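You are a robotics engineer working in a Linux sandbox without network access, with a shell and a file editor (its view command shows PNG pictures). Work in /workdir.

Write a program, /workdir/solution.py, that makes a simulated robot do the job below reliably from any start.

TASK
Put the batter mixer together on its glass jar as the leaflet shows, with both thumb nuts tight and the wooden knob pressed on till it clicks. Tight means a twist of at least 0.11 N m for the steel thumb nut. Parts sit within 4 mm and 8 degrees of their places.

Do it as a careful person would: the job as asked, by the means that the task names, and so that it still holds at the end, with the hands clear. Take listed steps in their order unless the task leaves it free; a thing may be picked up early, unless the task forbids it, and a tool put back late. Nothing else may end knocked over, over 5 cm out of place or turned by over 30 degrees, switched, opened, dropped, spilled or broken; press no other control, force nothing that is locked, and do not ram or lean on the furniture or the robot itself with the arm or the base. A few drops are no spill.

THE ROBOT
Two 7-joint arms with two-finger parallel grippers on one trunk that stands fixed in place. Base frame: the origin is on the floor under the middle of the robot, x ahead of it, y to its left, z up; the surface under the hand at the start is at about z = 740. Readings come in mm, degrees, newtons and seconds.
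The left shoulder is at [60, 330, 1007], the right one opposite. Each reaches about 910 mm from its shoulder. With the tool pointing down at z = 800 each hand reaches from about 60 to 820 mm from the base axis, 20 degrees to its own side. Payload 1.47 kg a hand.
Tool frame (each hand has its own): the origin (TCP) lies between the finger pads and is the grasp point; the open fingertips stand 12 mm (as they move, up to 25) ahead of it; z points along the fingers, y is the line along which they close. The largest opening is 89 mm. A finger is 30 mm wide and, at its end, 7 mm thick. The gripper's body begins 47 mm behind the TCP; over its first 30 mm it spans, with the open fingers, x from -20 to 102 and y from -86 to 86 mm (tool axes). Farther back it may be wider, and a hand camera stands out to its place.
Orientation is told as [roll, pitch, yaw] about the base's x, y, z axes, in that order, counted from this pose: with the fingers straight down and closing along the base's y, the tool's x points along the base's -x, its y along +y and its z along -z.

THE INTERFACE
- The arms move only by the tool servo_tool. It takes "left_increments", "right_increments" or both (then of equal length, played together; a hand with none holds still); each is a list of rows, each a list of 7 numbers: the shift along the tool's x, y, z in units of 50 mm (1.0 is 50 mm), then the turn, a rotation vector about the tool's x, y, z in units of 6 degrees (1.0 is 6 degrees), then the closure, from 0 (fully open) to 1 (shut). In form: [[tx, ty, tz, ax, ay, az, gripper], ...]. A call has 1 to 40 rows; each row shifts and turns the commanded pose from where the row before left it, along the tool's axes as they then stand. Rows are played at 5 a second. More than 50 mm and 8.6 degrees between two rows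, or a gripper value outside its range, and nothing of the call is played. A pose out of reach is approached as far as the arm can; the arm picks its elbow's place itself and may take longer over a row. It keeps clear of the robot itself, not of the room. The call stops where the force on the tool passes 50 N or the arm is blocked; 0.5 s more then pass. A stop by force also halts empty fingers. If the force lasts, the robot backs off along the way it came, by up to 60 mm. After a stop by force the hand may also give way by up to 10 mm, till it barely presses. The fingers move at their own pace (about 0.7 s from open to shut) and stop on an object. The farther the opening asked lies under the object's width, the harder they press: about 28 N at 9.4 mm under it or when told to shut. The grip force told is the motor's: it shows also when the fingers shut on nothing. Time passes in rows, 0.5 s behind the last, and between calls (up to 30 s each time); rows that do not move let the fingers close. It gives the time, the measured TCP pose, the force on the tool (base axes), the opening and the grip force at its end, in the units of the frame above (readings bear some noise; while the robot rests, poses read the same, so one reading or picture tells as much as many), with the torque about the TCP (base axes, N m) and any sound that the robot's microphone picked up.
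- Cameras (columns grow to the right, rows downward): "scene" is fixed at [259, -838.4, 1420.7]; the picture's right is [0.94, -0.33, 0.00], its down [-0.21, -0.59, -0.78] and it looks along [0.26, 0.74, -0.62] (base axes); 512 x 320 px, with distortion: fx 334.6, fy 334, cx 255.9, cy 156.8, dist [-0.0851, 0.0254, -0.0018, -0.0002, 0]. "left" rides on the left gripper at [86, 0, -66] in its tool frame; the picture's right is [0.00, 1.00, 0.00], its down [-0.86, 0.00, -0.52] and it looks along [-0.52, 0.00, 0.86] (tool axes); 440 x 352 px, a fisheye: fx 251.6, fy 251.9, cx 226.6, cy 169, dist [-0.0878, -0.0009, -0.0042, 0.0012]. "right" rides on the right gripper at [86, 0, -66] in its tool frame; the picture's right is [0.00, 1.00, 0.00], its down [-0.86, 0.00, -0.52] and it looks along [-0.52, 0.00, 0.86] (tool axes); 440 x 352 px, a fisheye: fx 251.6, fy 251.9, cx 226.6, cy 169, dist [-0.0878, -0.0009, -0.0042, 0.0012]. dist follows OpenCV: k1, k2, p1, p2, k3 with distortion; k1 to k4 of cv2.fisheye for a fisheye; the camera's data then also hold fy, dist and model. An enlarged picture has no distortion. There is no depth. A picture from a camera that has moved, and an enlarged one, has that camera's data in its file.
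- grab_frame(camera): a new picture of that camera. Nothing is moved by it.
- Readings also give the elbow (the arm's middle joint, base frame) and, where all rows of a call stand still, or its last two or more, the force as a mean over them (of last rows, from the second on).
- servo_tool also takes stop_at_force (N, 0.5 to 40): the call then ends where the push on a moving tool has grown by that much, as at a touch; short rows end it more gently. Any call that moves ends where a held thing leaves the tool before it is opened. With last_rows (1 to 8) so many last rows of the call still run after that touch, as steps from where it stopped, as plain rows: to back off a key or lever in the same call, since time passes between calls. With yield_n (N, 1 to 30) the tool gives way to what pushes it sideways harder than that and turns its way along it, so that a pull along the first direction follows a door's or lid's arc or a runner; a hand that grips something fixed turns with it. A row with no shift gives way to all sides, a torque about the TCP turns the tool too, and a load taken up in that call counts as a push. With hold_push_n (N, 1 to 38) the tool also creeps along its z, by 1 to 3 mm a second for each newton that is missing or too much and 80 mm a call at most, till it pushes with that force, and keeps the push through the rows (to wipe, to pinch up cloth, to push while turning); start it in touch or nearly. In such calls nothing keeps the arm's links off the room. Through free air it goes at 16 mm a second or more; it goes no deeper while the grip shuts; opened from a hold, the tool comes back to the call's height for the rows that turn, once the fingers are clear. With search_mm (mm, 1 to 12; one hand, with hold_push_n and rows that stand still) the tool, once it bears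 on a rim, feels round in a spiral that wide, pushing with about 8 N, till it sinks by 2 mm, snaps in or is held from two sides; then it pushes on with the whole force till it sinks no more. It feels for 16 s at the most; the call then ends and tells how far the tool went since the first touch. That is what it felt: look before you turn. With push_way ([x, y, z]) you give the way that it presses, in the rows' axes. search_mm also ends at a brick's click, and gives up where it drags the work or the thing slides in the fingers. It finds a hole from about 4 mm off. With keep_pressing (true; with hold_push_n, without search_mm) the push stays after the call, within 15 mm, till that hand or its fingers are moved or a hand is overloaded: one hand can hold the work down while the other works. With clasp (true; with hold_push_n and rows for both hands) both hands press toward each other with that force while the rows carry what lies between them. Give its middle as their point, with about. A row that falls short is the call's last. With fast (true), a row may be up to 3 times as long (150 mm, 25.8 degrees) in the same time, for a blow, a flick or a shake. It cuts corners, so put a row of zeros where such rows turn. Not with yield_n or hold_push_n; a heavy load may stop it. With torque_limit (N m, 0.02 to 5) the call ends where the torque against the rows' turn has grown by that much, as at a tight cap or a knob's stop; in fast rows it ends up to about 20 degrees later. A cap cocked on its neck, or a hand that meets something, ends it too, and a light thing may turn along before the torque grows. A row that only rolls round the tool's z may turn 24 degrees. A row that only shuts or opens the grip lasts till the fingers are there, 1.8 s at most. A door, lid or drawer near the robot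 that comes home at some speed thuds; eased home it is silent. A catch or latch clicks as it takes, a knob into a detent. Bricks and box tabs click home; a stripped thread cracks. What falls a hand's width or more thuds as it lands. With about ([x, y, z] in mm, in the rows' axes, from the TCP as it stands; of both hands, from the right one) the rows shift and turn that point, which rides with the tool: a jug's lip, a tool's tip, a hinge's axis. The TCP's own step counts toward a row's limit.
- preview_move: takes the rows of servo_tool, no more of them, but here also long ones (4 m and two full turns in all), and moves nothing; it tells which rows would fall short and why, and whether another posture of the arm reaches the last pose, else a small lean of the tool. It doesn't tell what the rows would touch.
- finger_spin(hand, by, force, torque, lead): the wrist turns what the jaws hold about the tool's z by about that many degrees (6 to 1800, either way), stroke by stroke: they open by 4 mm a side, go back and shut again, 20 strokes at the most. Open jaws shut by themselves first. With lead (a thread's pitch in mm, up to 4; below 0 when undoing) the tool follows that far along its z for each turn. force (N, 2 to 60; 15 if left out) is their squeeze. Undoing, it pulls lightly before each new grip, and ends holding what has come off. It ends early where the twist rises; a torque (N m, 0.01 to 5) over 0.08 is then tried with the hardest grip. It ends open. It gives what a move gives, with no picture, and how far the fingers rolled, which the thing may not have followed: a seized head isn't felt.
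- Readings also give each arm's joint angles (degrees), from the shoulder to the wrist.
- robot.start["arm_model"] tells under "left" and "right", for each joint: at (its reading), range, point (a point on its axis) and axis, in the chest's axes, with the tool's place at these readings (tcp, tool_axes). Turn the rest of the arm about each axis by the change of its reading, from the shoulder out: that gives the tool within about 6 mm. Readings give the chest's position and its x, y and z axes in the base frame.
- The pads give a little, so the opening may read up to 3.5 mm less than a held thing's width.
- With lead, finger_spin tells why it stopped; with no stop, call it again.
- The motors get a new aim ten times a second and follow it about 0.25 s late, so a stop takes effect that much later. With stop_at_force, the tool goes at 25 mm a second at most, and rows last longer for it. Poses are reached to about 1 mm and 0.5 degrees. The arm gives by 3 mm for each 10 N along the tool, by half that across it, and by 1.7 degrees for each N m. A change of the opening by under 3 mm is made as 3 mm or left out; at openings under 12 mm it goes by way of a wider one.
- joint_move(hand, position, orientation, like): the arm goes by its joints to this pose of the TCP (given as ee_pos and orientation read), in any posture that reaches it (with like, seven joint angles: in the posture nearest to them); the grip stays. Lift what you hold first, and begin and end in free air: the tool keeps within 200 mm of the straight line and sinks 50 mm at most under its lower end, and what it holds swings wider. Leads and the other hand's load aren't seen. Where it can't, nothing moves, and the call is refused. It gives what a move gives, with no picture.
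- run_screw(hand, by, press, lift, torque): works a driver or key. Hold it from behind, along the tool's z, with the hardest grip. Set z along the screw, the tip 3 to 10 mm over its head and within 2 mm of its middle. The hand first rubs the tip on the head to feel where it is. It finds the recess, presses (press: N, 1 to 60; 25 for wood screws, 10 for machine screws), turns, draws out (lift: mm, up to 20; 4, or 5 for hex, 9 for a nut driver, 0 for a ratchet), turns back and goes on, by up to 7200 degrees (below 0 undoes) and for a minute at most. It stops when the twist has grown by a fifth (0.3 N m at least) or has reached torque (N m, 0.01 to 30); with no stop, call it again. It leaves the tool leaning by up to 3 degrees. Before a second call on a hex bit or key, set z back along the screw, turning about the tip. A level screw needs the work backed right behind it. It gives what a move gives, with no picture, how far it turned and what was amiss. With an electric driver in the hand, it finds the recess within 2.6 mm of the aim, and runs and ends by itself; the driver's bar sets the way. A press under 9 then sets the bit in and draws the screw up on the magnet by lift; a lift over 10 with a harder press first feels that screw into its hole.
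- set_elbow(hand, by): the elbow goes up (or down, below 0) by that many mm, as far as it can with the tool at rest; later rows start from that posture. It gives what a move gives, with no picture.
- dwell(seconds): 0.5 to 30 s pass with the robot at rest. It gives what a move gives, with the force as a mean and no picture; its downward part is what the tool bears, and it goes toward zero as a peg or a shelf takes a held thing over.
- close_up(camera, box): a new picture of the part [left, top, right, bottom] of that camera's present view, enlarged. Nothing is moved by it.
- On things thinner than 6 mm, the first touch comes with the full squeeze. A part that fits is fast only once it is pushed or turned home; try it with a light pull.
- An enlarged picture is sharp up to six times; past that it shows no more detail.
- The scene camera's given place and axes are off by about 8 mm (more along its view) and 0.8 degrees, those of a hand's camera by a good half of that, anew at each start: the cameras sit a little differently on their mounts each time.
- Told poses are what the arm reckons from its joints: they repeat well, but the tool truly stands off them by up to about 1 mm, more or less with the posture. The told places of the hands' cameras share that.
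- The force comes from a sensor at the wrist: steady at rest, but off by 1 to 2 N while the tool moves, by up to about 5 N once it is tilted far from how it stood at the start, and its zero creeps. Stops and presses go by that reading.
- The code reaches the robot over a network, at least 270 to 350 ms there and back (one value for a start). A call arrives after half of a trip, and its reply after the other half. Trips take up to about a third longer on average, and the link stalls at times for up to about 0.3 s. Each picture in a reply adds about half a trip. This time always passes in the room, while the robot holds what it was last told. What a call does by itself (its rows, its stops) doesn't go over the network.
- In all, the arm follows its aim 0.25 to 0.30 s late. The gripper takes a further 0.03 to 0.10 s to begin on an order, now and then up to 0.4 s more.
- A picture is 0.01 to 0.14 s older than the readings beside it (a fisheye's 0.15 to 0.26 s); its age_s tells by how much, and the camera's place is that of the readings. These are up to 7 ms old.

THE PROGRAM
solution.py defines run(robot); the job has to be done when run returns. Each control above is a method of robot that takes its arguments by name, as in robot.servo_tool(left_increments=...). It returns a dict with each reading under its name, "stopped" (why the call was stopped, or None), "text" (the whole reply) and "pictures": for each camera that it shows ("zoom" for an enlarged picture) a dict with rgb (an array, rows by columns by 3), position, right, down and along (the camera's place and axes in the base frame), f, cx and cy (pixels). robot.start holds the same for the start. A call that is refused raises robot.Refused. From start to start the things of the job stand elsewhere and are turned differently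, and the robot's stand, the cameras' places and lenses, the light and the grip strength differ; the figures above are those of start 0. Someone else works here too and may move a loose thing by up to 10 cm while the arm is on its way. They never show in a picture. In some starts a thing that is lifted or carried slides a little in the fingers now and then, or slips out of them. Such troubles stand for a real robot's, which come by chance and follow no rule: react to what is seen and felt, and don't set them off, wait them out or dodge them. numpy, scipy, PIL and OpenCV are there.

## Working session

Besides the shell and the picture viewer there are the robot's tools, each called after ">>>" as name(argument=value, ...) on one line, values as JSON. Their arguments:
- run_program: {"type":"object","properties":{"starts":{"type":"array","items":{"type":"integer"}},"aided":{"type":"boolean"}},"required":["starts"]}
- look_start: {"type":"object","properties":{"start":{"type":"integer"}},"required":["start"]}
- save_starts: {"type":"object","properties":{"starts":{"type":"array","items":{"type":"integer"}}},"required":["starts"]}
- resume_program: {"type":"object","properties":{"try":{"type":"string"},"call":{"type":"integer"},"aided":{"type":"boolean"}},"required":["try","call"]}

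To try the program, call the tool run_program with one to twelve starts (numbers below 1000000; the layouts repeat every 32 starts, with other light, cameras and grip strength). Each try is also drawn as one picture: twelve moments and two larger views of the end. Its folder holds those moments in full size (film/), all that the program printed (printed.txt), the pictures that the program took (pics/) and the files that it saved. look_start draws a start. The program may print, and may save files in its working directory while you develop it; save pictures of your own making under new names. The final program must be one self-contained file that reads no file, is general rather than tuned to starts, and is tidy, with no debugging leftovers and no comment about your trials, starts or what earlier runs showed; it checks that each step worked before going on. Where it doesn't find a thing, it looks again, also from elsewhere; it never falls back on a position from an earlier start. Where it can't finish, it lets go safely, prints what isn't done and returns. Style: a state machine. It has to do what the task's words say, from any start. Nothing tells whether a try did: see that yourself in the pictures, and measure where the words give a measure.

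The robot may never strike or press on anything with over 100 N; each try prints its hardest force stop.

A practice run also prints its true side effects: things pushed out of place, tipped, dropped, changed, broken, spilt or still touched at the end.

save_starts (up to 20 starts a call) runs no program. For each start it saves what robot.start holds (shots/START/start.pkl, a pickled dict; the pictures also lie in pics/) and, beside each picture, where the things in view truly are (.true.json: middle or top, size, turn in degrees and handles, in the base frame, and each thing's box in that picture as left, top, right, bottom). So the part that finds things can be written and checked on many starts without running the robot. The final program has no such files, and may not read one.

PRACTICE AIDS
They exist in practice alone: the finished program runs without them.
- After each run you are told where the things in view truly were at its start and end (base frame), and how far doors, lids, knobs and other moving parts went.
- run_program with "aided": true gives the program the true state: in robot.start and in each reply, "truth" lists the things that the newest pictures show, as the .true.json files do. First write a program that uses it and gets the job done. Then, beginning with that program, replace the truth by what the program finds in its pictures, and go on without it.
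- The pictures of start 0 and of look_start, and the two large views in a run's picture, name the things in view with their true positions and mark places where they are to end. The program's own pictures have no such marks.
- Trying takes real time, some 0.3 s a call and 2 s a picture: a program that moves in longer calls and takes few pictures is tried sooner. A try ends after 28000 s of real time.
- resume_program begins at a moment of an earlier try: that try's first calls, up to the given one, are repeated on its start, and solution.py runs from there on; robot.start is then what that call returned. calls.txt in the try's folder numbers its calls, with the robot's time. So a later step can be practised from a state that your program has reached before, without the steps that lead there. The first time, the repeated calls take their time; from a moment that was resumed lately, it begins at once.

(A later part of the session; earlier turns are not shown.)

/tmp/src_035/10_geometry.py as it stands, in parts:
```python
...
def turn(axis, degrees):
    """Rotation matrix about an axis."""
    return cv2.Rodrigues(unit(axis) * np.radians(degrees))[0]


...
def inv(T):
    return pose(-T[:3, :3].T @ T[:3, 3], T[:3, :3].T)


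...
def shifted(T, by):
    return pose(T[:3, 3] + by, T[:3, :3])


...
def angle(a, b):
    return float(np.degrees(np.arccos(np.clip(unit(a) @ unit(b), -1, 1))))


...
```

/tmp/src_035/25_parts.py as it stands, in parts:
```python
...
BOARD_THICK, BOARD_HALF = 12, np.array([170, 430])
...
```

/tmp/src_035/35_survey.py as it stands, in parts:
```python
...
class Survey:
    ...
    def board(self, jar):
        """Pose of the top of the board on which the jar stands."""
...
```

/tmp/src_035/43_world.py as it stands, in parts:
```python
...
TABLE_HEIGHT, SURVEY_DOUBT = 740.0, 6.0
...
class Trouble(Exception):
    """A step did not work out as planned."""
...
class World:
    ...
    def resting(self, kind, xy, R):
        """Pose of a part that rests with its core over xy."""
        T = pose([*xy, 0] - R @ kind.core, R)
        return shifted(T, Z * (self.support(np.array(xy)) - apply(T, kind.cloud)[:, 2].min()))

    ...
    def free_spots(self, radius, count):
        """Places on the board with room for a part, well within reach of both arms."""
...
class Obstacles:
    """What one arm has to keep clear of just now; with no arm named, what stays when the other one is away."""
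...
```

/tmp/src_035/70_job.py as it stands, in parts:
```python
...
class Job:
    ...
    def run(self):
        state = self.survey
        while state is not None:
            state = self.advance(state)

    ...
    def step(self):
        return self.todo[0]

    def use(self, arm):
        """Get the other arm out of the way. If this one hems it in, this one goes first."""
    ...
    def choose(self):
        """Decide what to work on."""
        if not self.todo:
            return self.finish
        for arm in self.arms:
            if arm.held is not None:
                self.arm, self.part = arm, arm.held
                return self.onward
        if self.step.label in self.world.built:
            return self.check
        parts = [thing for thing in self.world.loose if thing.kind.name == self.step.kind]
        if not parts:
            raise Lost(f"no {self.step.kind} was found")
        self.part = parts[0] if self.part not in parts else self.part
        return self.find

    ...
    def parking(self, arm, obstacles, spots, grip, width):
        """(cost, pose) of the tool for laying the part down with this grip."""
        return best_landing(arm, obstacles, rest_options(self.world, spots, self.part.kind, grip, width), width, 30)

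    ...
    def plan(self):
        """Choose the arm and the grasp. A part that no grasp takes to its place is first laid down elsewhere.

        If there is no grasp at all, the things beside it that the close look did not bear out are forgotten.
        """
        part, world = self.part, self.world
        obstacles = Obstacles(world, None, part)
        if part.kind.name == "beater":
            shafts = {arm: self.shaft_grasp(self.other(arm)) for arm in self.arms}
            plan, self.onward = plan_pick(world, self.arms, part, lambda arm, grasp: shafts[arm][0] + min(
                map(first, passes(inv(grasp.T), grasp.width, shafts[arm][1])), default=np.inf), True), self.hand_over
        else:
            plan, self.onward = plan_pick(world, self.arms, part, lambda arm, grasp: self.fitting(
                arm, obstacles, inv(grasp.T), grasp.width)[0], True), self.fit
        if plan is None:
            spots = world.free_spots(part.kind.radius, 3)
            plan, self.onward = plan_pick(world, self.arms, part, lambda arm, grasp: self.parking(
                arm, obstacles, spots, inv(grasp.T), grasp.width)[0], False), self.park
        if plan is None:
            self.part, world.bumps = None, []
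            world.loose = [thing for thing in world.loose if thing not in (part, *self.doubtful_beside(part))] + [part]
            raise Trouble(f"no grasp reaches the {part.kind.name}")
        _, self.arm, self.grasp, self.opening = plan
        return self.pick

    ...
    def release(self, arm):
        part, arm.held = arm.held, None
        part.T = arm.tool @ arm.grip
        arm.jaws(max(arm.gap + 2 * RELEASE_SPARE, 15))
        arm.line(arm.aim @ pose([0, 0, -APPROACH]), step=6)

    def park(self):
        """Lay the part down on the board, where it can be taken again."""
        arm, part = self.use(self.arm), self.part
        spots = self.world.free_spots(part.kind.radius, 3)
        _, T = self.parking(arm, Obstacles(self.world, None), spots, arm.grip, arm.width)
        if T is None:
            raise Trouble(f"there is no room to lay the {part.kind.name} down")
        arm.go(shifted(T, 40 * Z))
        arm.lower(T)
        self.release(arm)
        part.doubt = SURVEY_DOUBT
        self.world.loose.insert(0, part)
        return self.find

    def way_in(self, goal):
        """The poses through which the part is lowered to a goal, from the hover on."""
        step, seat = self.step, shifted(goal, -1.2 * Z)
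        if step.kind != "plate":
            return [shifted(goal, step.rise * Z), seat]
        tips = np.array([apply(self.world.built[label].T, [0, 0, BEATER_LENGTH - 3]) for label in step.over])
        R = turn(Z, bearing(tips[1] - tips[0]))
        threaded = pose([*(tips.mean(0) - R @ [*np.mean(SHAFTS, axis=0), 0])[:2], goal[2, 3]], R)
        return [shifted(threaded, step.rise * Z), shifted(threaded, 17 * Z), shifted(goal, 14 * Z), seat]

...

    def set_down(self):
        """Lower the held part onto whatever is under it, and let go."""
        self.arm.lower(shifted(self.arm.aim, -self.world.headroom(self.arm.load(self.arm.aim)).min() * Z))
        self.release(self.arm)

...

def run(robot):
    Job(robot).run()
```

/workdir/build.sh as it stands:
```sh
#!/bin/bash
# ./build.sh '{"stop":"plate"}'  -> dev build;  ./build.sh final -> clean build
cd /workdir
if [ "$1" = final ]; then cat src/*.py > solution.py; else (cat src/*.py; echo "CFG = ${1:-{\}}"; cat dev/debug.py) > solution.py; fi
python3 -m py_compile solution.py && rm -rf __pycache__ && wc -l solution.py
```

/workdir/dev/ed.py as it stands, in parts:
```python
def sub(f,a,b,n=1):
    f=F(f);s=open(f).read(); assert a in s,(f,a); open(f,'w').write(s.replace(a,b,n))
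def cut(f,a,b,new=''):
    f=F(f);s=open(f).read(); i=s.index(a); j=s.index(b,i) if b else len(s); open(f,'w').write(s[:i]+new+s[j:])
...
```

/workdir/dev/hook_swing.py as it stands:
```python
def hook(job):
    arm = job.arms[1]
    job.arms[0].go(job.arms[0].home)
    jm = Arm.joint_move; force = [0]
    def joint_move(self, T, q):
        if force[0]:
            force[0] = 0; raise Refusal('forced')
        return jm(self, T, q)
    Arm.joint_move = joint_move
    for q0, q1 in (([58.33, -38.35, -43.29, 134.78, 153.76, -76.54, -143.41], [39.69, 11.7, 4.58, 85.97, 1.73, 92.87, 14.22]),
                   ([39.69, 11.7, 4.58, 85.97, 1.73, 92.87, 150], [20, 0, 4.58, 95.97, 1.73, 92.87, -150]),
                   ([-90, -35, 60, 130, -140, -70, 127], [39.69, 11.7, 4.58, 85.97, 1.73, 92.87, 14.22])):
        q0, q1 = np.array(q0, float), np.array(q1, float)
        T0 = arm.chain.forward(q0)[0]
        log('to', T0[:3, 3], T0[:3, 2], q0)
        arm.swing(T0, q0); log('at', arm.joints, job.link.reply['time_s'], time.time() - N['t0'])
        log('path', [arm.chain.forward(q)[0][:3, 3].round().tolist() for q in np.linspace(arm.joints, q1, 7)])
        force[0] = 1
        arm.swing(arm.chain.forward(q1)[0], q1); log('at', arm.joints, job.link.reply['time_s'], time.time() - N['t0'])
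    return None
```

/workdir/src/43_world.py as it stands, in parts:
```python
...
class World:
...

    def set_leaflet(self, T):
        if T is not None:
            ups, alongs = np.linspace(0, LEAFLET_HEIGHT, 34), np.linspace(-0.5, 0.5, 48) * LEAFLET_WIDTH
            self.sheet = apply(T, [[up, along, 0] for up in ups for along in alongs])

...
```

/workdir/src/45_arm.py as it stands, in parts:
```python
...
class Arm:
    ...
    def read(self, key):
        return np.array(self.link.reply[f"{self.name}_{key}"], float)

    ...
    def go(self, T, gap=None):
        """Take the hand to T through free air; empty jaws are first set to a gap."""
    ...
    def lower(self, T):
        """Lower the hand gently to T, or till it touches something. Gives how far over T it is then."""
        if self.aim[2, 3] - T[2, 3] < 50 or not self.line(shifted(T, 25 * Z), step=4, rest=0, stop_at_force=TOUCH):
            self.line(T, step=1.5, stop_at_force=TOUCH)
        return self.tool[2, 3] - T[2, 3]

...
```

View /workdir/dev/m.png

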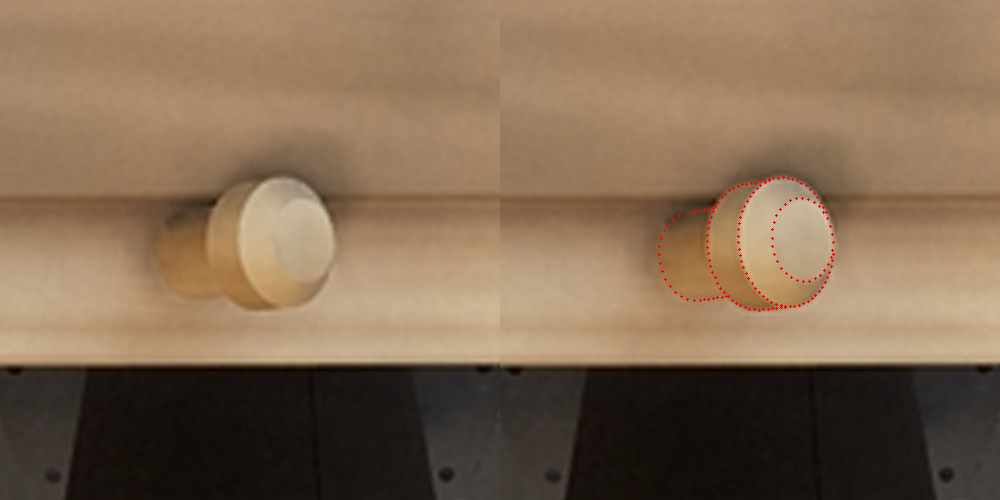

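```bash
cd /workdir && python3 - <<'E'
exec(open('/workdir/dev/ed.py').read())
sub('world','''    def set_leaflet(self, T):''','''    def may_roll_off(self, thing):
        """Whether a thing is a knob that lies tipped over between the board and the table's near edge."""
        near = (thing.core - self.board[:3, 3]) @ self.board[:3, 0] < 5 - BOARD_HALF[0]
        return thing.kind.name == "knob" and near and 20 < angle(thing.T[:3, 2], Z) < 160

    def set_leaflet(self, T):''')
sub('job','''        """Decide what to work on."""''','''        """Decide what to work on. A part that might roll off the table is seen to before its turn."""''')
sub('job','''        parts = [thing for thing in self.world.loose if thing.kind.name == self.step.kind]
        if not parts:
''','''        parts = [thing for thing in self.world.loose if self.troubles < 2 and self.world.may_roll_off(thing)]
        parts = parts or [thing for thing in self.world.loose if thing.kind.name == self.step.kind]
        if not parts:
''')
sub('job','''        """Choose the arm and the grasp. A part that no grasp takes to its place is first laid down elsewhere.
''','''        """Choose the arm and the grasp. A part that cannot go straight to its place is first laid down elsewhere.
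''')
sub('job','''        part, world = self.part, self.world
        obstacles = Obstacles(world, None, part)
        if part.kind.name == "beater":
''','''        part, world, plan = self.part, self.world, None
        obstacles = Obstacles(world, None, part)
        if part.kind.name == "beater":
''')
sub('job','''shafts[arm][1])), default=np.inf), True), self.hand_over
        else:
''','''shafts[arm][1])), default=np.inf), True), self.hand_over
        elif part.kind.name == self.step.kind:
''')
cut('job','    def park(self):','    def way_in(','''    def park(self):
        self.lay_down(self.use(self.arm))
        return self.choose

    def lay_down(self, arm):
        """Lay the held part on the board, where it can be taken again."""
        self.part = part = arm.held
        spots = self.world.free_spots(part.kind.radius, 3)
        _, T = self.parking(arm, Obstacles(self.world, arm), spots, arm.grip, arm.width)
        if T is None:
            raise Trouble(f"there is no room to lay the {part.kind.name} down")
        arm.go(shifted(T, 40 * Z))
        arm.lower(T)
        self.release(arm)
        part.doubt = SURVEY_DOUBT
        self.world.loose.insert(0, part)

''')
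cut('job','    def set_down(self):','\n\ndef run(robot)','''    def set_down(self, arm):
        """Lower the held part, as it hangs, onto the freest spot of the board, and let go."""
        kind, spot = arm.held.kind, self.world.free_spots(arm.held.kind.radius, 1)[0][1]
        T = self.world.resting(kind, spot, (arm.tool @ arm.grip)[:3, :3]) @ inv(arm.grip)
        arm.go(shifted(T, 60 * Z))
        arm.lower(T)
        self.release(arm)

    def finish(self):
        """Lay down what is still held, take the hands away and tell how the job stands."""
        for _, arm in itertools.product(range(2), sorted(self.arms, key=lambda arm: arm.held is not None)):
            for let_go in (self.lay_down, self.set_down):
                with contextlib.suppress(Trouble):
                    if arm.held is not None:
                        let_go(arm)
            with contextlib.suppress(Trouble):
                if arm.held is None:
                    arm.go(arm.home)
        for arm in self.arms:
            if arm.held is not None:
                print(f"The {arm.name} hand keeps the {arm.held.kind.name}: it finds no safe place for it.")
        print("Not done: " + ", ".join(step.label for step in self.todo) if self.todo else "The mixer is put together.")
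''')
E
tail -50 src/70_job.py; cat dev/dry.py
```

```text
        score = self.inspect(self.arm, (step.label,))[step.label]
        aside, above, askew = self.misfit(step)
        if score < FAIR_FIT or aside > 3.5 or above > 2.5 + step.travel or askew > 7:
            self.doubts += 1
            if self.doubts > 1 and self.fastened is None:
                self.part.doubt = SURVEY_DOUBT
                self.world.loose.insert(0, self.world.built.pop(step.label))
            raise Trouble(f"the {step.kind} does not sit right")
        if step.travel and (above > 3 or not self.fastened):
            return self.press if step.kind == "knob" else self.tighten
        print(f"{step.label}: in place")
        self.todo.pop(0)
        self.troubles = 0
        return self.choose

    # -- endings

    def recover(self, trouble):
        print(f"{self.step.label if self.todo else 'end'}: {trouble}")
        self.troubles += 1
        if self.troubles > MOST_TROUBLES:
            return self.finish
        return self.survey if isinstance(trouble, Lost) or len(self.calibrated) < 2 else self.choose

    def set_down(self, arm):
        """Lower the held part, as it hangs, onto the freest spot of the board, and let go."""
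        kind, spot = arm.held.kind, self.world.free_spots(arm.held.kind.radius, 1)[0][1]
        T = self.world.resting(kind, spot, (arm.tool @ arm.grip)[:3, :3]) @ inv(arm.grip)
        arm.go(shifted(T, 60 * Z))
        arm.lower(T)
        self.release(arm)

    def finish(self):
        """Lay down what is still held, take the hands away and tell how the job stands."""
        for _, arm in itertools.product(range(2), sorted(self.arms, key=lambda arm: arm.held is not None)):
            for let_go in (self.lay_down, self.set_down):
                with contextlib.suppress(Trouble):
                    if arm.held is not None:
                        let_go(arm)
            with contextlib.suppress(Trouble):
                if arm.held is None:
                    arm.go(arm.home)
        for arm in self.arms:
            if arm.held is not None:
                print(f"The {arm.name} hand keeps the {arm.held.kind.name}: it finds no safe place for it.")
        print("Not done: " + ", ".join(step.label for step in self.todo) if self.todo else "The mixer is put together.")


def run(robot):
    Job(robot).run()
"""Planning-only dry run with ideal perception. usage: dry.py seed start..."""
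exec(open('/workdir/dev/load.py').read())
import traceback
NAME={'wire beater':'beater','cream gear plate':'plate','small brass gear':'brass gear','large red gear':'red gear','green bridge':'bridge','green crank':'crank','steel thumb nut':'thumb nut','wooden crank knob':'knob','glass mixer jar':'jar'}
class Fake:
    class Refused(Exception): pass
    def __init__(s,start): s.start=start;s.n=0;s.t=0;s.width={}
    def bind(s,job):
        s.job=job;s.arm={a.name:a for a in job.arms};s.q={a.name:a.joints for a in job.arms};s.T={a.name:a.tool for a in job.arms};s.cmd=dict(s.T);s.gap={n:88.8 for n in s.T}
        s.off={n:inv(s.arm[n].chain.forward(s.q[n])[0])@s.T[n] for n in s.T}
    def reply(s):
        s.n+=1;r={'stopped':None,'pictures':{}}
        for n,T in s.T.items():
            r[n+'_ee_pos']=T[:3,3];r[n+'_orientation']=Rotation.from_matrix(T[:3,:3]@TOOL_AT_REST).as_euler('xyz',degrees=True);r[n+'_joint angles']=s.q[n];r[n+'_finger_gap']=s.gap[n]
        return r
    def servo_tool(s,**k):
        n='left' if 'left_increments' in k else 'right';rows=k[n+'_increments'];assert 1<=len(rows)<=40
        for r in rows:
            r=np.array(r);assert norm(r[:3])<=1.0001 and norm(r[3:6])*6<=8.6,r
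            s.cmd[n]=s.cmd[n]@pose(r[:3]*50,turn(r[3:6],norm(r[3:6])*6));q=s.arm[n].chain.descend(s.cmd[n],s.q[n],relax=False);s.t+=.2
            if q is not None: s.q[n],s.T[n]=q,s.cmd[n]
        s.cmd[n]=s.T[n];g=88.8*(1-rows[-1][6]);s.t+=1
        if g>s.gap[n]+1: s.width[n]=0
        s.gap[n]=max(g,s.width.get(n,0));return s.reply()
    def joint_move(s,hand,position,orientation,like):
        s.T[hand]=s.cmd[hand]=pose(position,Rotation.from_euler('xyz',orientation,degrees=True).as_matrix()@TOOL_AT_REST);s.q[hand]=np.array(like);s.t+=4;return s.reply()
def layout(start,rng,w):
    tr=truth(start);b=[t for t in tr if 'board' in t['name']][0];w.board=pose([*b['centre'][:2],752])
    jar=np.array([t for t in tr if 'jar' in t['name']][0]['centre'])
    w.built['jar']=Thing(kit()['jar'],pose([*jar[:2],752],turn(Z,-90)))
    far=max(t['centre'][0]+30 for t in tr if 'board' not in t['name'] and abs(t['centre'][1]-jar[1])<240)
    w.set_leaflet(pose([max(far,jar[0]+rng.uniform(200,240)),jar[1]+rng.uniform(-30,30),740],turn(Y,LEAFLET_LEAN-90)))
    for y in (255,172): w.loose.append(Thing(kit()['stand'],pose([jar[0]+90,jar[1]+y,752])))
    for t in sorted(tr,key=lambda t:t['tilt']>10):
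        if NAME.get(t['name'],'jar')=='jar': continue
        k=kit()[NAME[t['name']]];mid=(k.shape.edges[:,0].min(0)+k.shape.edges[:,0].max(0))/2*[0,0,1];best=None
        tree=cKDTree(np.vstack([x.cloud for x in w.things()]))
        for _ in range(60):
            R=turn(Z,t['yaw']) if t['tilt']<3 else turn(Z,rng.uniform(0,360))@turn(Y,t['tilt'])@turn(Z,(45*(t['tilt']<101) if k.name=='beater' else 0 if k.name=='crank' else rng.uniform(0,360)))
            T=pose(t['centre']-R@mid,R);c=apply(T,k.cloud);sc=min(tree.query(c)[0].min()-2,0)-max(0,abs(w.headroom(c).min())-1.5)*(k.name!='bridge')
            if best is None or sc>best[0]: best=(sc,T)
            if sc==0: break
        T=best[1];T=shifted(T,Z*max(0,-(apply(T,k.cloud)[:,2]-w.support(apply(T,k.cloud))).min()))
        w.loose.append(Thing(k,T))
        if k.name=='bridge': w.loose.append(Thing(kit()['rails'],T))
def survey(s):
    if s.surveys==0:
        for arm in s.arms:
            s.use(arm)
            for row,y in enumerate(TILES[arm.name]):
                for x in (265,515,765)[::1-2*(row%2)]:
                    eye=np.array([np.clip(x,400,600),np.clip(y,-450,450),1160.0]);R=downward(0,16+np.degrees(np.arctan2(x-eye[0],400)));arm.go(pose(eye-R@arm.mount[:3,3],R),FULL_GAP)
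        layout(START,RNG,s.world)
        for t in s.world.things(): t.doubt=SURVEY_DOUBT
        if os.environ.get('NUTS'):
            s.calibrated={'left','right'};s.todo=s.todo[:9]
            while s.step.kind!='thumb nut':
                t=[t for t in s.world.loose if t.kind.name==s.step.kind][0];s.world.loose.remove(t);t.T=s.goals(s.step)[0];t.doubt=0;s.world.built[s.todo.pop(0).label]=t
            s.world.built['jar'].doubt=0
    s.surveys+=1;s.B=s.world.board;return s.calibrate if len(s.calibrated)<2 else s.choose
Job.take_stock=lambda s:setattr(s.world,'board',s.B)
def ideal(views,kind,*a,**k): return 1.0,[t for t in JOB.world.things() if t.kind is kind and norm(t.core-a[0])<1][0].T
recognise=identify=recognise_level=ideal
calibrate=lambda kind,S:(np.eye(4),np.zeros(7),S[0][2],0);agreement=lambda *a:1.0
seek=lambda views,kind,prior,*a:(1.0,prior.T)
track_held=lambda view,kind,E,pads:(1.0,E)
Arm.look=lambda s,*a:setattr(s.link.robot,'n',s.link.robot.n+1)
_take=Job.take
def take(s,arm,grasp,spread): s.link.robot.width[arm.name]=grasp.width;_take(s,arm,grasp,spread)
def locate(s,views,label):
    part,step=s.world.built[label],[x for x in STEPS if x.label==label][0];return 1.0,min(s.goals(step),key=lambda g:turn_between(g,part.T))
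def screw(s,arm,nut,gap,torque): s.fastened=True;NOTE.append('held' if torque==TIGHT else 'UNHELD')
def bear(s,T,force,enough=None): s.lower(T);s.link.sounds='snap';return force
Job.survey,Job.take,Job.locate,Job.screw_down,Arm.bear_down=survey,take,locate,screw,bear
_rec=Job.recover
def recover(s,t):
    NOTE.append(f"!!{s.step.label}:{'.'.join(f.name for f in traceback.extract_tb(t.__traceback__)[1:3])}:{t}");s.troubles+=1
    return None if s.troubles>3 else s.choose
Job.recover=recover
_adv=Job.advance
def advance(s,state):
    if state.__name__=='park': NOTE.append('park:'+s.step.label)
    if state.__name__=='pick' and s.grasp.width in (2.7,8.8): NOTE.append(s.grasp.width)
    return _adv(s,state)
Job.advance=advance
_print=print;print=lambda *a,**k:None
def dry(start,seed):
    global START,RNG,JOB,NOTE
    START,RNG,NOTE=start,np.random.default_rng([seed,start]),[];t=time.time()
    r=Fake(pickle.load(open(f'/workdir/shots/{start}/start.pkl','rb')));JOB=Job(r);r.bind(JOB)
    try: JOB.run()
    except Exception: NOTE.append(traceback.format_exc()[-260:])
    _print(start,seed,'OK ' if not JOB.todo else 'FAIL '+JOB.step.label,f'calls {r.n} t {r.t:.0f} cpu {time.time()-t:.0f}',NOTE,flush=True)
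if __name__=='__main__':
    for s in sys.argv[2:]: dry(int(s),int(sys.argv[1]))
```

```bash
cd /workdir && export OMP_NUM_THREADS=1 && (timeout 500 python3 dev/dry.py 1 14 31 > /tmp/d1.txt 2>&1 & timeout 500 python3 dev/dry.py 1 12 9 > /tmp/d2.txt 2>&1; wait); cat /tmp/d1.txt /tmp/d2.txt; ./build.sh '{"troubles":12}'
```

```text
14 1 OK  calls 550 t 1084 cpu 96 ['park:beater 1', 2.7, 'held', 'held']
31 1 OK  calls 539 t 1019 cpu 82 [2.7, 'park:brass gear 1', 'held', 'held']
12 1 OK  calls 530 t 1022 cpu 88 ['park:beater 1', 'held', 'held']
9 1 OK  calls 540 t 1071 cpu 86 ['held', 'held']
2348 solution.py
```

>>> run_program(starts=[14,31,21,22,24,25,26,27])

```text
start 14: the program ran to its end; ended at 1900 s after 700 calls; force stops 0; side effects: none; picture: runs/038_start14/film.png
truly, at the start (base frame, mm): wire beater middle [585.0, 165.0, 771.0], turned -40.0 degrees; wire beater middle [577.0, 297.0, 770.0], turned 74.0 degrees; cream gear plate middle [373.0, 336.0, 775.0], turned -32.0 degrees; small brass gear middle [629.0, -279.0, 746.0], turned -130.0 degrees; small brass gear middle [600.0, -132.0, 758.0], turned 38.0 degrees; large red gear middle [362.0, -244.0, 779.0], turned 165.0 degrees; green bridge middle [470.0, -130.0, 764.0], turned -90.0 degrees; green crank middle [317.0, 187.0, 767.0], turned -25.0 degrees; steel thumb nut middle [368.0, -318.0, 759.0], turned 27.0 degrees; steel thumb nut middle [427.0, -321.0, 759.0], turned -16.0 degrees; wooden crank knob middle [268.0, 1.0, 759.0], turned 148.0 degrees; glass mixer jar middle [465.0, 70.0, 807.0], turned -90.0 degrees; oak parts board middle [445.0, 70.0, 754.0], turned -90.0 degrees
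truly, at the end (base frame, mm): wire beater middle [451.0, 97.0, 823.0], turned -179.0 degrees; wire beater middle [451.0, 45.0, 823.0], turned 91.0 degrees; cream gear plate middle [467.0, 71.0, 879.0], turned -90.0 degrees; small brass gear middle [452.0, 45.0, 874.0], turned -179.0 degrees; small brass gear middle [452.0, 97.0, 874.0], turned 1.0 degrees; large red gear middle [476.0, 71.0, 895.0], turned 175.0 degrees; green bridge middle [476.0, 71.0, 885.0], turned -91.0 degrees; green crank middle [453.0, 73.0, 921.0], turned 175.0 degrees; steel thumb nut middle [477.0, 121.0, 896.0], turned 72.0 degrees; steel thumb nut middle [476.0, 21.0, 896.0], turned -46.0 degrees; wooden crank knob middle [429.0, 74.0, 937.0], turned 130.0 degrees; pot stand frame middle [555.0, -765.0, 749.0], turned -90.0 degrees
beater 1: in place
beater 2: the fingers met something beside the beater
beater 2: in place
plate: in place
brass gear 1: in place
brass gear 2: no grasp reaches the brass gear
brass gear 2: in place
red gear: in place
bridge: in place
thumb nut 1: in place
thumb nut 2: in place
crank: in place
knob: in place
The mixer is put together.

start 31: the program ran to its end; ended at 2086 s after 766 calls; force stops 0; side effects: none; picture: runs/038_start31/film.png
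truly, at the start (base frame, mm): wire beater middle [721.0, 142.0, 760.0], turned -20.0 degrees; wire beater middle [688.0, 298.0, 770.0], turned 89.0 degrees; cream gear plate middle [521.0, 223.0, 775.0], turned -96.0 degrees; small brass gear middle [725.0, -96.0, 752.0], turned 148.0 degrees; small brass gear middle [663.0, 71.0, 758.0], turned -162.0 degrees; large red gear middle [467.0, -339.0, 779.0], turned -62.0 degrees; green bridge middle [570.0, -130.0, 764.0], turned -90.0 degrees; green crank middle [696.0, -31.0, 767.0], turned 3.0 degrees; steel thumb nut middle [626.0, -339.0, 759.0], turned -87.0 degrees; steel thumb nut middle [579.0, -311.0, 759.0], turned -55.0 degrees; wooden crank knob middle [668.0, -87.0, 764.0], turned 140.0 degrees; glass mixer jar middle [565.0, 70.0, 807.0], turned -90.0 degrees; oak parts board middle [545.0, 70.0, 754.0], turned -90.0 degrees
truly, at the end (base frame, mm): wire beater middle [550.0, 96.0, 823.0], turned -179.0 degrees; wire beater middle [550.0, 44.0, 823.0], turned 1.0 degrees; cream gear plate middle [566.0, 70.0, 879.0], turned -90.0 degrees; small brass gear middle [549.0, 96.0, 874.0], turned 179.0 degrees; small brass gear middle [550.0, 44.0, 874.0], turned 89.0 degrees; large red gear middle [575.0, 70.0, 895.0], turned 90.0 degrees; green bridge middle [575.0, 71.0, 885.0], turned 90.0 degrees; green crank middle [552.0, 71.0, 920.0], turned -180.0 degrees; steel thumb nut middle [575.0, 20.0, 896.0], turned -75.0 degrees; steel thumb nut middle [574.0, 120.0, 896.0], turned -46.0 degrees; wooden crank knob middle [528.0, 71.0, 936.0], turned -31.0 degrees
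beater 1: in place
beater 2: in place
plate: in place
brass gear 1: no grasp reaches the brass gear
brass gear 1: in place
brass gear 2: no grasp reaches the brass gear
brass gear 2: in place
red gear: the red gear is not where it seemed to be
red gear: in place
bridge: in place
thumb nut 1: in place
thumb nut 2: in place
crank: in place
knob: in place
The mixer is put together.

start 21: the program ran to its end; ended at 1865 s after 671 calls; force stops 0; side effects: none; picture: runs/038_start21/film.png
truly, at the start (base frame, mm): wire beater middle [630.0, 132.0, 756.0], turned -137.0 degrees; wire beater middle [551.0, 339.0, 771.0], turned 71.0 degrees; cream gear plate middle [309.0, 125.0, 775.0], turned -96.0 degrees; small brass gear middle [602.0, -152.0, 758.0], turned -95.0 degrees; small brass gear middle [581.0, -34.0, 758.0], turned -9.0 degrees; large red gear middle [480.0, -296.0, 779.0], turned 121.0 degrees; green bridge middle [470.0, -180.0, 764.0], turned -90.0 degrees; green crank middle [314.0, -169.0, 767.0], turned -5.0 degrees; steel thumb nut middle [355.0, -293.0, 759.0], turned -89.0 degrees; steel thumb nut middle [573.0, -310.0, 759.0], turned 3.0 degrees; wooden crank knob middle [289.0, -251.0, 764.0], turned -171.0 degrees; glass mixer jar middle [465.0, 20.0, 807.0], turned -90.0 degrees; oak parts board middle [445.0, 20.0, 754.0], turned -90.0 degrees
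truly, at the end (base frame, mm): wire beater middle [449.0, 46.0, 823.0], turned 91.0 degrees; wire beater middle [450.0, -6.0, 823.0], turned 91.0 degrees; cream gear plate middle [467.0, 20.0, 879.0], turned -88.0 degrees; small brass gear middle [451.0, -6.0, 874.0], turned 90.0 degrees; small brass gear middle [450.0, 46.0, 874.0], turned -89.0 degrees; large red gear middle [476.0, 20.0, 895.0], turned 93.0 degrees; green bridge middle [476.0, 21.0, 885.0], turned -88.0 degrees; green crank middle [453.0, 19.0, 920.0], turned -177.0 degrees; steel thumb nut middle [477.0, -29.0, 896.0], turned -106.0 degrees; steel thumb nut middle [474.0, 71.0, 896.0], turned 137.0 degrees; wooden crank knob middle [429.0, 18.0, 936.0], turned -33.0 degrees
beater 1: in place
beater 2: in place
plate: in place
brass gear 1: in place
brass gear 2: in place
red gear: in place
bridge: in place
thumb nut 1: in place
thumb nut 2: in place
crank: in place
knob: in place
The mixer is put together.

start 22: the program ran to its end; ended at 1793 s after 658 calls; force stops 0; side effects: none; picture: runs/038_start22/film.png
truly, at the start (base frame, mm): wire beater middle [348.0, 134.0, 771.0], turned -16.0 degrees; wire beater middle [503.0, 333.0, 771.0], turned -33.0 degrees; cream gear plate middle [309.0, 264.0, 775.0], turned -160.0 degrees; small brass gear middle [294.0, -126.0, 758.0], turned -124.0 degrees; small brass gear middle [613.0, -338.0, 758.0], turned 133.0 degrees; large red gear middle [403.0, -378.0, 779.0], turned 160.0 degrees; green bridge middle [470.0, -180.0, 764.0], turned -90.0 degrees; green crank middle [592.0, 37.0, 767.0], turned -19.0 degrees; steel thumb nut middle [477.0, -370.0, 759.0], turned 151.0 degrees; steel thumb nut middle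 [276.0, -300.0, 759.0], turned -142.0 degrees; wooden crank knob middle [298.0, -221.0, 764.0], turned -24.0 degrees; glass mixer jar middle [465.0, 20.0, 807.0], turned -90.0 degrees; oak parts board middle [445.0, 20.0, 754.0], turned -90.0 degrees; leaflet middle [789.0, 41.0, 873.0], turned -81.0 degrees
truly, at the end (base frame, mm): wire beater middle [451.0, -7.0, 823.0], turned -179.0 degrees; wire beater middle [451.0, 45.0, 823.0], turned 0.0 degrees; cream gear plate middle [468.0, 20.0, 879.0], turned -90.0 degrees; small brass gear middle [453.0, -7.0, 874.0], turned -89.0 degrees; small brass gear middle [453.0, 46.0, 874.0], turned 90.0 degrees; large red gear middle [477.0, 19.0, 895.0], turned 177.0 degrees; green bridge middle [477.0, 19.0, 885.0], turned 89.0 degrees; green crank middle [454.0, 20.0, 921.0], turned 177.0 degrees; steel thumb nut middle [477.0, 69.0, 896.0], turned 143.0 degrees; steel thumb nut middle [477.0, -31.0, 896.0], turned -75.0 degrees; wooden crank knob middle [430.0, 21.0, 937.0], turned -32.0 degrees
beater 1: in place
beater 2: in place
plate: in place
brass gear 1: in place
brass gear 2: in place
red gear: in place
bridge: in place
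thumb nut 1: in place
thumb nut 2: in place
crank: in place
knob: in place
The mixer is put together.

start 24: the program ran to its end; ended at 2822 s after 1098 calls; force stops 4, the hardest at 65 N; side effects: mixer pinion1 is still touched; mixer bridge is still touched; picture: runs/038_start24/film.png
truly, at the start (base frame, mm): wire beater middle [321.0, 128.0, 771.0], turned 74.0 degrees; wire beater middle [564.0, 265.0, 771.0], turned -13.0 degrees; cream gear plate middle [423.0, 337.0, 775.0], turned 21.0 degrees; small brass gear middle [571.0, 91.0, 758.0], turned -20.0 degrees; small brass gear middle [311.0, 60.0, 758.0], turned 160.0 degrees; large red gear middle [310.0, -259.0, 779.0], turned 166.0 degrees; green bridge middle [470.0, -80.0, 764.0], turned -90.0 degrees; green crank middle [549.0, -115.0, 767.0], turned 5.0 degrees; steel thumb nut middle [477.0, -248.0, 759.0], turned 69.0 degrees; steel thumb nut middle [565.0, -213.0, 759.0], turned -170.0 degrees; wooden crank knob middle [590.0, -9.0, 764.0], turned -96.0 degrees; glass mixer jar middle [465.0, 120.0, 807.0], turned -90.0 degrees; oak parts board middle [445.0, 120.0, 754.0], turned -90.0 degrees
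truly, at the end (base frame, mm): wire beater middle [583.0, 136.0, 855.0], turned 84.0 degrees; wire beater middle [632.0, 127.0, 839.0], turned -3.0 degrees; cream gear plate middle [613.0, 92.0, 890.0], turned 167.0 degrees; small brass gear middle [642.0, 101.0, 882.0], turned -101.0 degrees; small brass gear middle [595.0, 113.0, 899.0], turned 1.0 degrees; large red gear middle [613.0, 77.0, 900.0], turned 54.0 degrees; green bridge middle [612.0, 82.0, 891.0], turned 167.0 degrees; green crank middle [637.0, 55.0, 912.0], turned -28.0 degrees; steel thumb nut middle [567.0, 87.0, 917.0], turned -127.0 degrees; steel thumb nut middle [659.0, 65.0, 885.0], turned 152.0 degrees; wooden crank knob middle [475.0, 626.0, 752.0], turned -51.0 degrees; glass mixer jar middle [599.0, 126.0, 828.0], turned 171.0 degrees; leaflet middle [788.0, 206.0, 873.0], turned -87.0 degrees; oak parts board middle [448.0, 121.0, 754.0], turned -90.0 degrees; pot stand frame middle [555.0, -715.0, 749.0], turned -90.0 degrees
beater 1: the beater does not sit in the jaws as it should
beater 1: in place
beater 2: in place
plate: in place
brass gear 1: in place
brass gear 2: in place
red gear: the red gear slipped out of the fingers
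red gear: in place
bridge: in place
thumb nut 1: in place
thumb nut 2: in place
crank: in place
knob: the plate is not where it was
knob: the plate is not where it was
knob: the plate is not where it was
knob: the plate is not where it was
knob: the knob slipped out of the fingers
knob: the left hand met something on its way
knob: the left hand met something on its way
knob: the knob is not where it seemed to be
knob: the knob is not where it seemed to be
knob: the left hand met something on its way

start 25: the program ran to its end; ended at 1879 s after 671 calls; force stops 0; side effects: none; picture: runs/038_start25/film.png
truly, at the start (base frame, mm): wire beater middle [306.0, -133.0, 771.0], turned 178.0 degrees; wire beater middle [518.0, 108.0, 767.0], turned 133.0 degrees; cream gear plate middle [366.0, 187.0, 775.0], turned -147.0 degrees; small brass gear middle [559.0, -339.0, 758.0], turned 140.0 degrees; small brass gear middle [431.0, -299.0, 758.0], turned 84.0 degrees; large red gear middle [429.0, -400.0, 779.0], turned -66.0 degrees; green bridge middle [470.0, -280.0, 764.0], turned -90.0 degrees; green crank middle [317.0, -274.0, 767.0], turned 13.0 degrees; steel thumb nut middle [428.0, -471.0, 759.0], turned 9.0 degrees; steel thumb nut middle [326.0, -404.0, 759.0], turned 104.0 degrees; wooden crank knob middle [614.0, -403.0, 763.0], turned 114.0 degrees; glass mixer jar middle [465.0, -80.0, 807.0], turned -90.0 degrees; oak parts board middle [445.0, -80.0, 754.0], turned -90.0 degrees; leaflet middle [751.0, -18.0, 873.0], turned -92.0 degrees
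truly, at the end (base frame, mm): wire beater middle [451.0, -106.0, 823.0], turned 0.0 degrees; wire beater middle [453.0, -54.0, 823.0], turned 180.0 degrees; cream gear plate middle [468.0, -81.0, 879.0], turned -94.0 degrees; small brass gear middle [454.0, -54.0, 874.0], turned 178.0 degrees; small brass gear middle [451.0, -105.0, 874.0], turned 179.0 degrees; large red gear middle [477.0, -81.0, 895.0], turned -1.0 degrees; green bridge middle [478.0, -82.0, 885.0], turned -94.0 degrees; green crank middle [454.0, -81.0, 920.0], turned 179.0 degrees; steel thumb nut middle [480.0, -32.0, 896.0], turned 11.0 degrees; steel thumb nut middle [474.0, -131.0, 896.0], turned 104.0 degrees; wooden crank knob middle [430.0, -80.0, 936.0], turned -5.0 degrees
beater 1: in place
beater 2: in place
plate: in place
brass gear 1: in place
brass gear 2: in place
red gear: in place
bridge: in place
thumb nut 1: in place
thumb nut 2: in place
crank: in place
knob: in place
The mixer is put together.

start 26: the program ran to its end; ended at 2432 s after 919 calls; force stops 0; side effects: none; picture: runs/038_start26/film.png
truly, at the start (base frame, mm): wire beater middle [529.0, 188.0, 771.0], turned -64.0 degrees; wire beater middle [578.0, 415.0, 771.0], turned 52.0 degrees; cream gear plate middle [358.0, 266.0, 775.0], turned -146.0 degrees; small brass gear middle [463.0, -152.0, 758.0], turned -31.0 degrees; small brass gear middle [648.0, -4.0, 758.0], turned -150.0 degrees; large red gear middle [508.0, -343.0, 779.0], turned -174.0 degrees; green bridge middle [520.0, -130.0, 764.0], turned -90.0 degrees; green crank middle [563.0, -102.0, 767.0], turned -90.0 degrees; steel thumb nut middle [343.0, -266.0, 759.0], turned -153.0 degrees; steel thumb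 nut middle [592.0, -282.0, 759.0], turned -91.0 degrees; wooden crank knob middle [699.0, -146.0, 752.0], turned 4.0 degrees; glass mixer jar middle [515.0, 70.0, 807.0], turned -90.0 degrees; oak parts board middle [495.0, 70.0, 754.0], turned -90.0 degrees
truly, at the end (base frame, mm): wire beater middle [501.0, 44.0, 823.0], turned -90.0 degrees; wire beater middle [501.0, 96.0, 823.0], turned 0.0 degrees; cream gear plate middle [518.0, 70.0, 879.0], turned -89.0 degrees; small brass gear middle [502.0, 44.0, 874.0], turned -90.0 degrees; small brass gear middle [502.0, 96.0, 874.0], turned 180.0 degrees; large red gear middle [527.0, 70.0, 895.0], turned -89.0 degrees; green bridge middle [527.0, 71.0, 885.0], turned -89.0 degrees; green crank middle [504.0, 70.0, 920.0], turned -179.0 degrees; steel thumb nut middle [528.0, 20.0, 896.0], turned -76.0 degrees; steel thumb nut middle [526.0, 120.0, 896.0], turned 15.0 degrees; wooden crank knob middle [480.0, 70.0, 936.0], turned 144.0 degrees
beater 1: in place
beater 2: the beater has been moved
beater 2: the beater does not sit in the jaws as it should
beater 2: the beater is not where it seemed to be
beater 2: the beater has been moved
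beater 2: in place
plate: in place
brass gear 1: in place
brass gear 2: in place
red gear: in place
bridge: in place
thumb nut 1: in place
thumb nut 2: in place
crank: the crank slipped out of the fingers
crank: in place
knob: no grasp reaches the knob
knob: in place
The mixer is put together.

start 27: the program ran to its end; ended at 1947 s after 706 calls; force stops 0; side effects: none; picture: runs/038_start27/film.png
truly, at the start (base frame, mm): wire beater middle [624.0, 397.0, 771.0], turned 163.0 degrees; wire beater middle [683.0, 325.0, 767.0], turned -53.0 degrees; cream gear plate middle [434.0, 383.0, 775.0], turned -55.0 degrees; small brass gear middle [668.0, 33.0, 758.0], turned -148.0 degrees; small brass gear middle [366.0, -205.0, 751.0], turned -91.0 degrees; large red gear middle [564.0, -332.0, 779.0], turned -150.0 degrees; green bridge middle [570.0, -130.0, 764.0], turned -90.0 degrees; green crank middle [537.0, 261.0, 767.0], turned 6.0 degrees; steel thumb nut middle [448.0, -241.0, 759.0], turned 10.0 degrees; steel thumb nut middle [456.0, -323.0, 759.0], turned 39.0 degrees; wooden crank knob middle [425.0, -148.0, 764.0], turned 47.0 degrees; glass mixer jar middle [565.0, 70.0, 807.0], turned -90.0 degrees; oak parts board middle [545.0, 70.0, 754.0], turned -90.0 degrees
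truly, at the end (base frame, mm): wire beater middle [551.0, 44.0, 823.0], turned -90.0 degrees; wire beater middle [551.0, 96.0, 823.0], turned -91.0 degrees; cream gear plate middle [568.0, 69.0, 879.0], turned -92.0 degrees; small brass gear middle [552.0, 96.0, 874.0], turned 87.0 degrees; small brass gear middle [550.0, 44.0, 874.0], turned -1.0 degrees; large red gear middle [577.0, 69.0, 895.0], turned -92.0 degrees; green bridge middle [578.0, 69.0, 885.0], turned -92.0 degrees; green crank middle [554.0, 69.0, 921.0], turned 178.0 degrees; steel thumb nut middle [575.0, 19.0, 896.0], turned -18.0 degrees; steel thumb nut middle [578.0, 119.0, 896.0], turned 102.0 degrees; wooden crank knob middle [530.0, 69.0, 937.0], turned -37.0 degrees
beater 1: in place
beater 2: in place
plate: in place
brass gear 1: in place
brass gear 2: in place
red gear: in place
bridge: in place
thumb nut 1: in place
thumb nut 2: in place
crank: in place
knob: in place
The mixer is put together.
```

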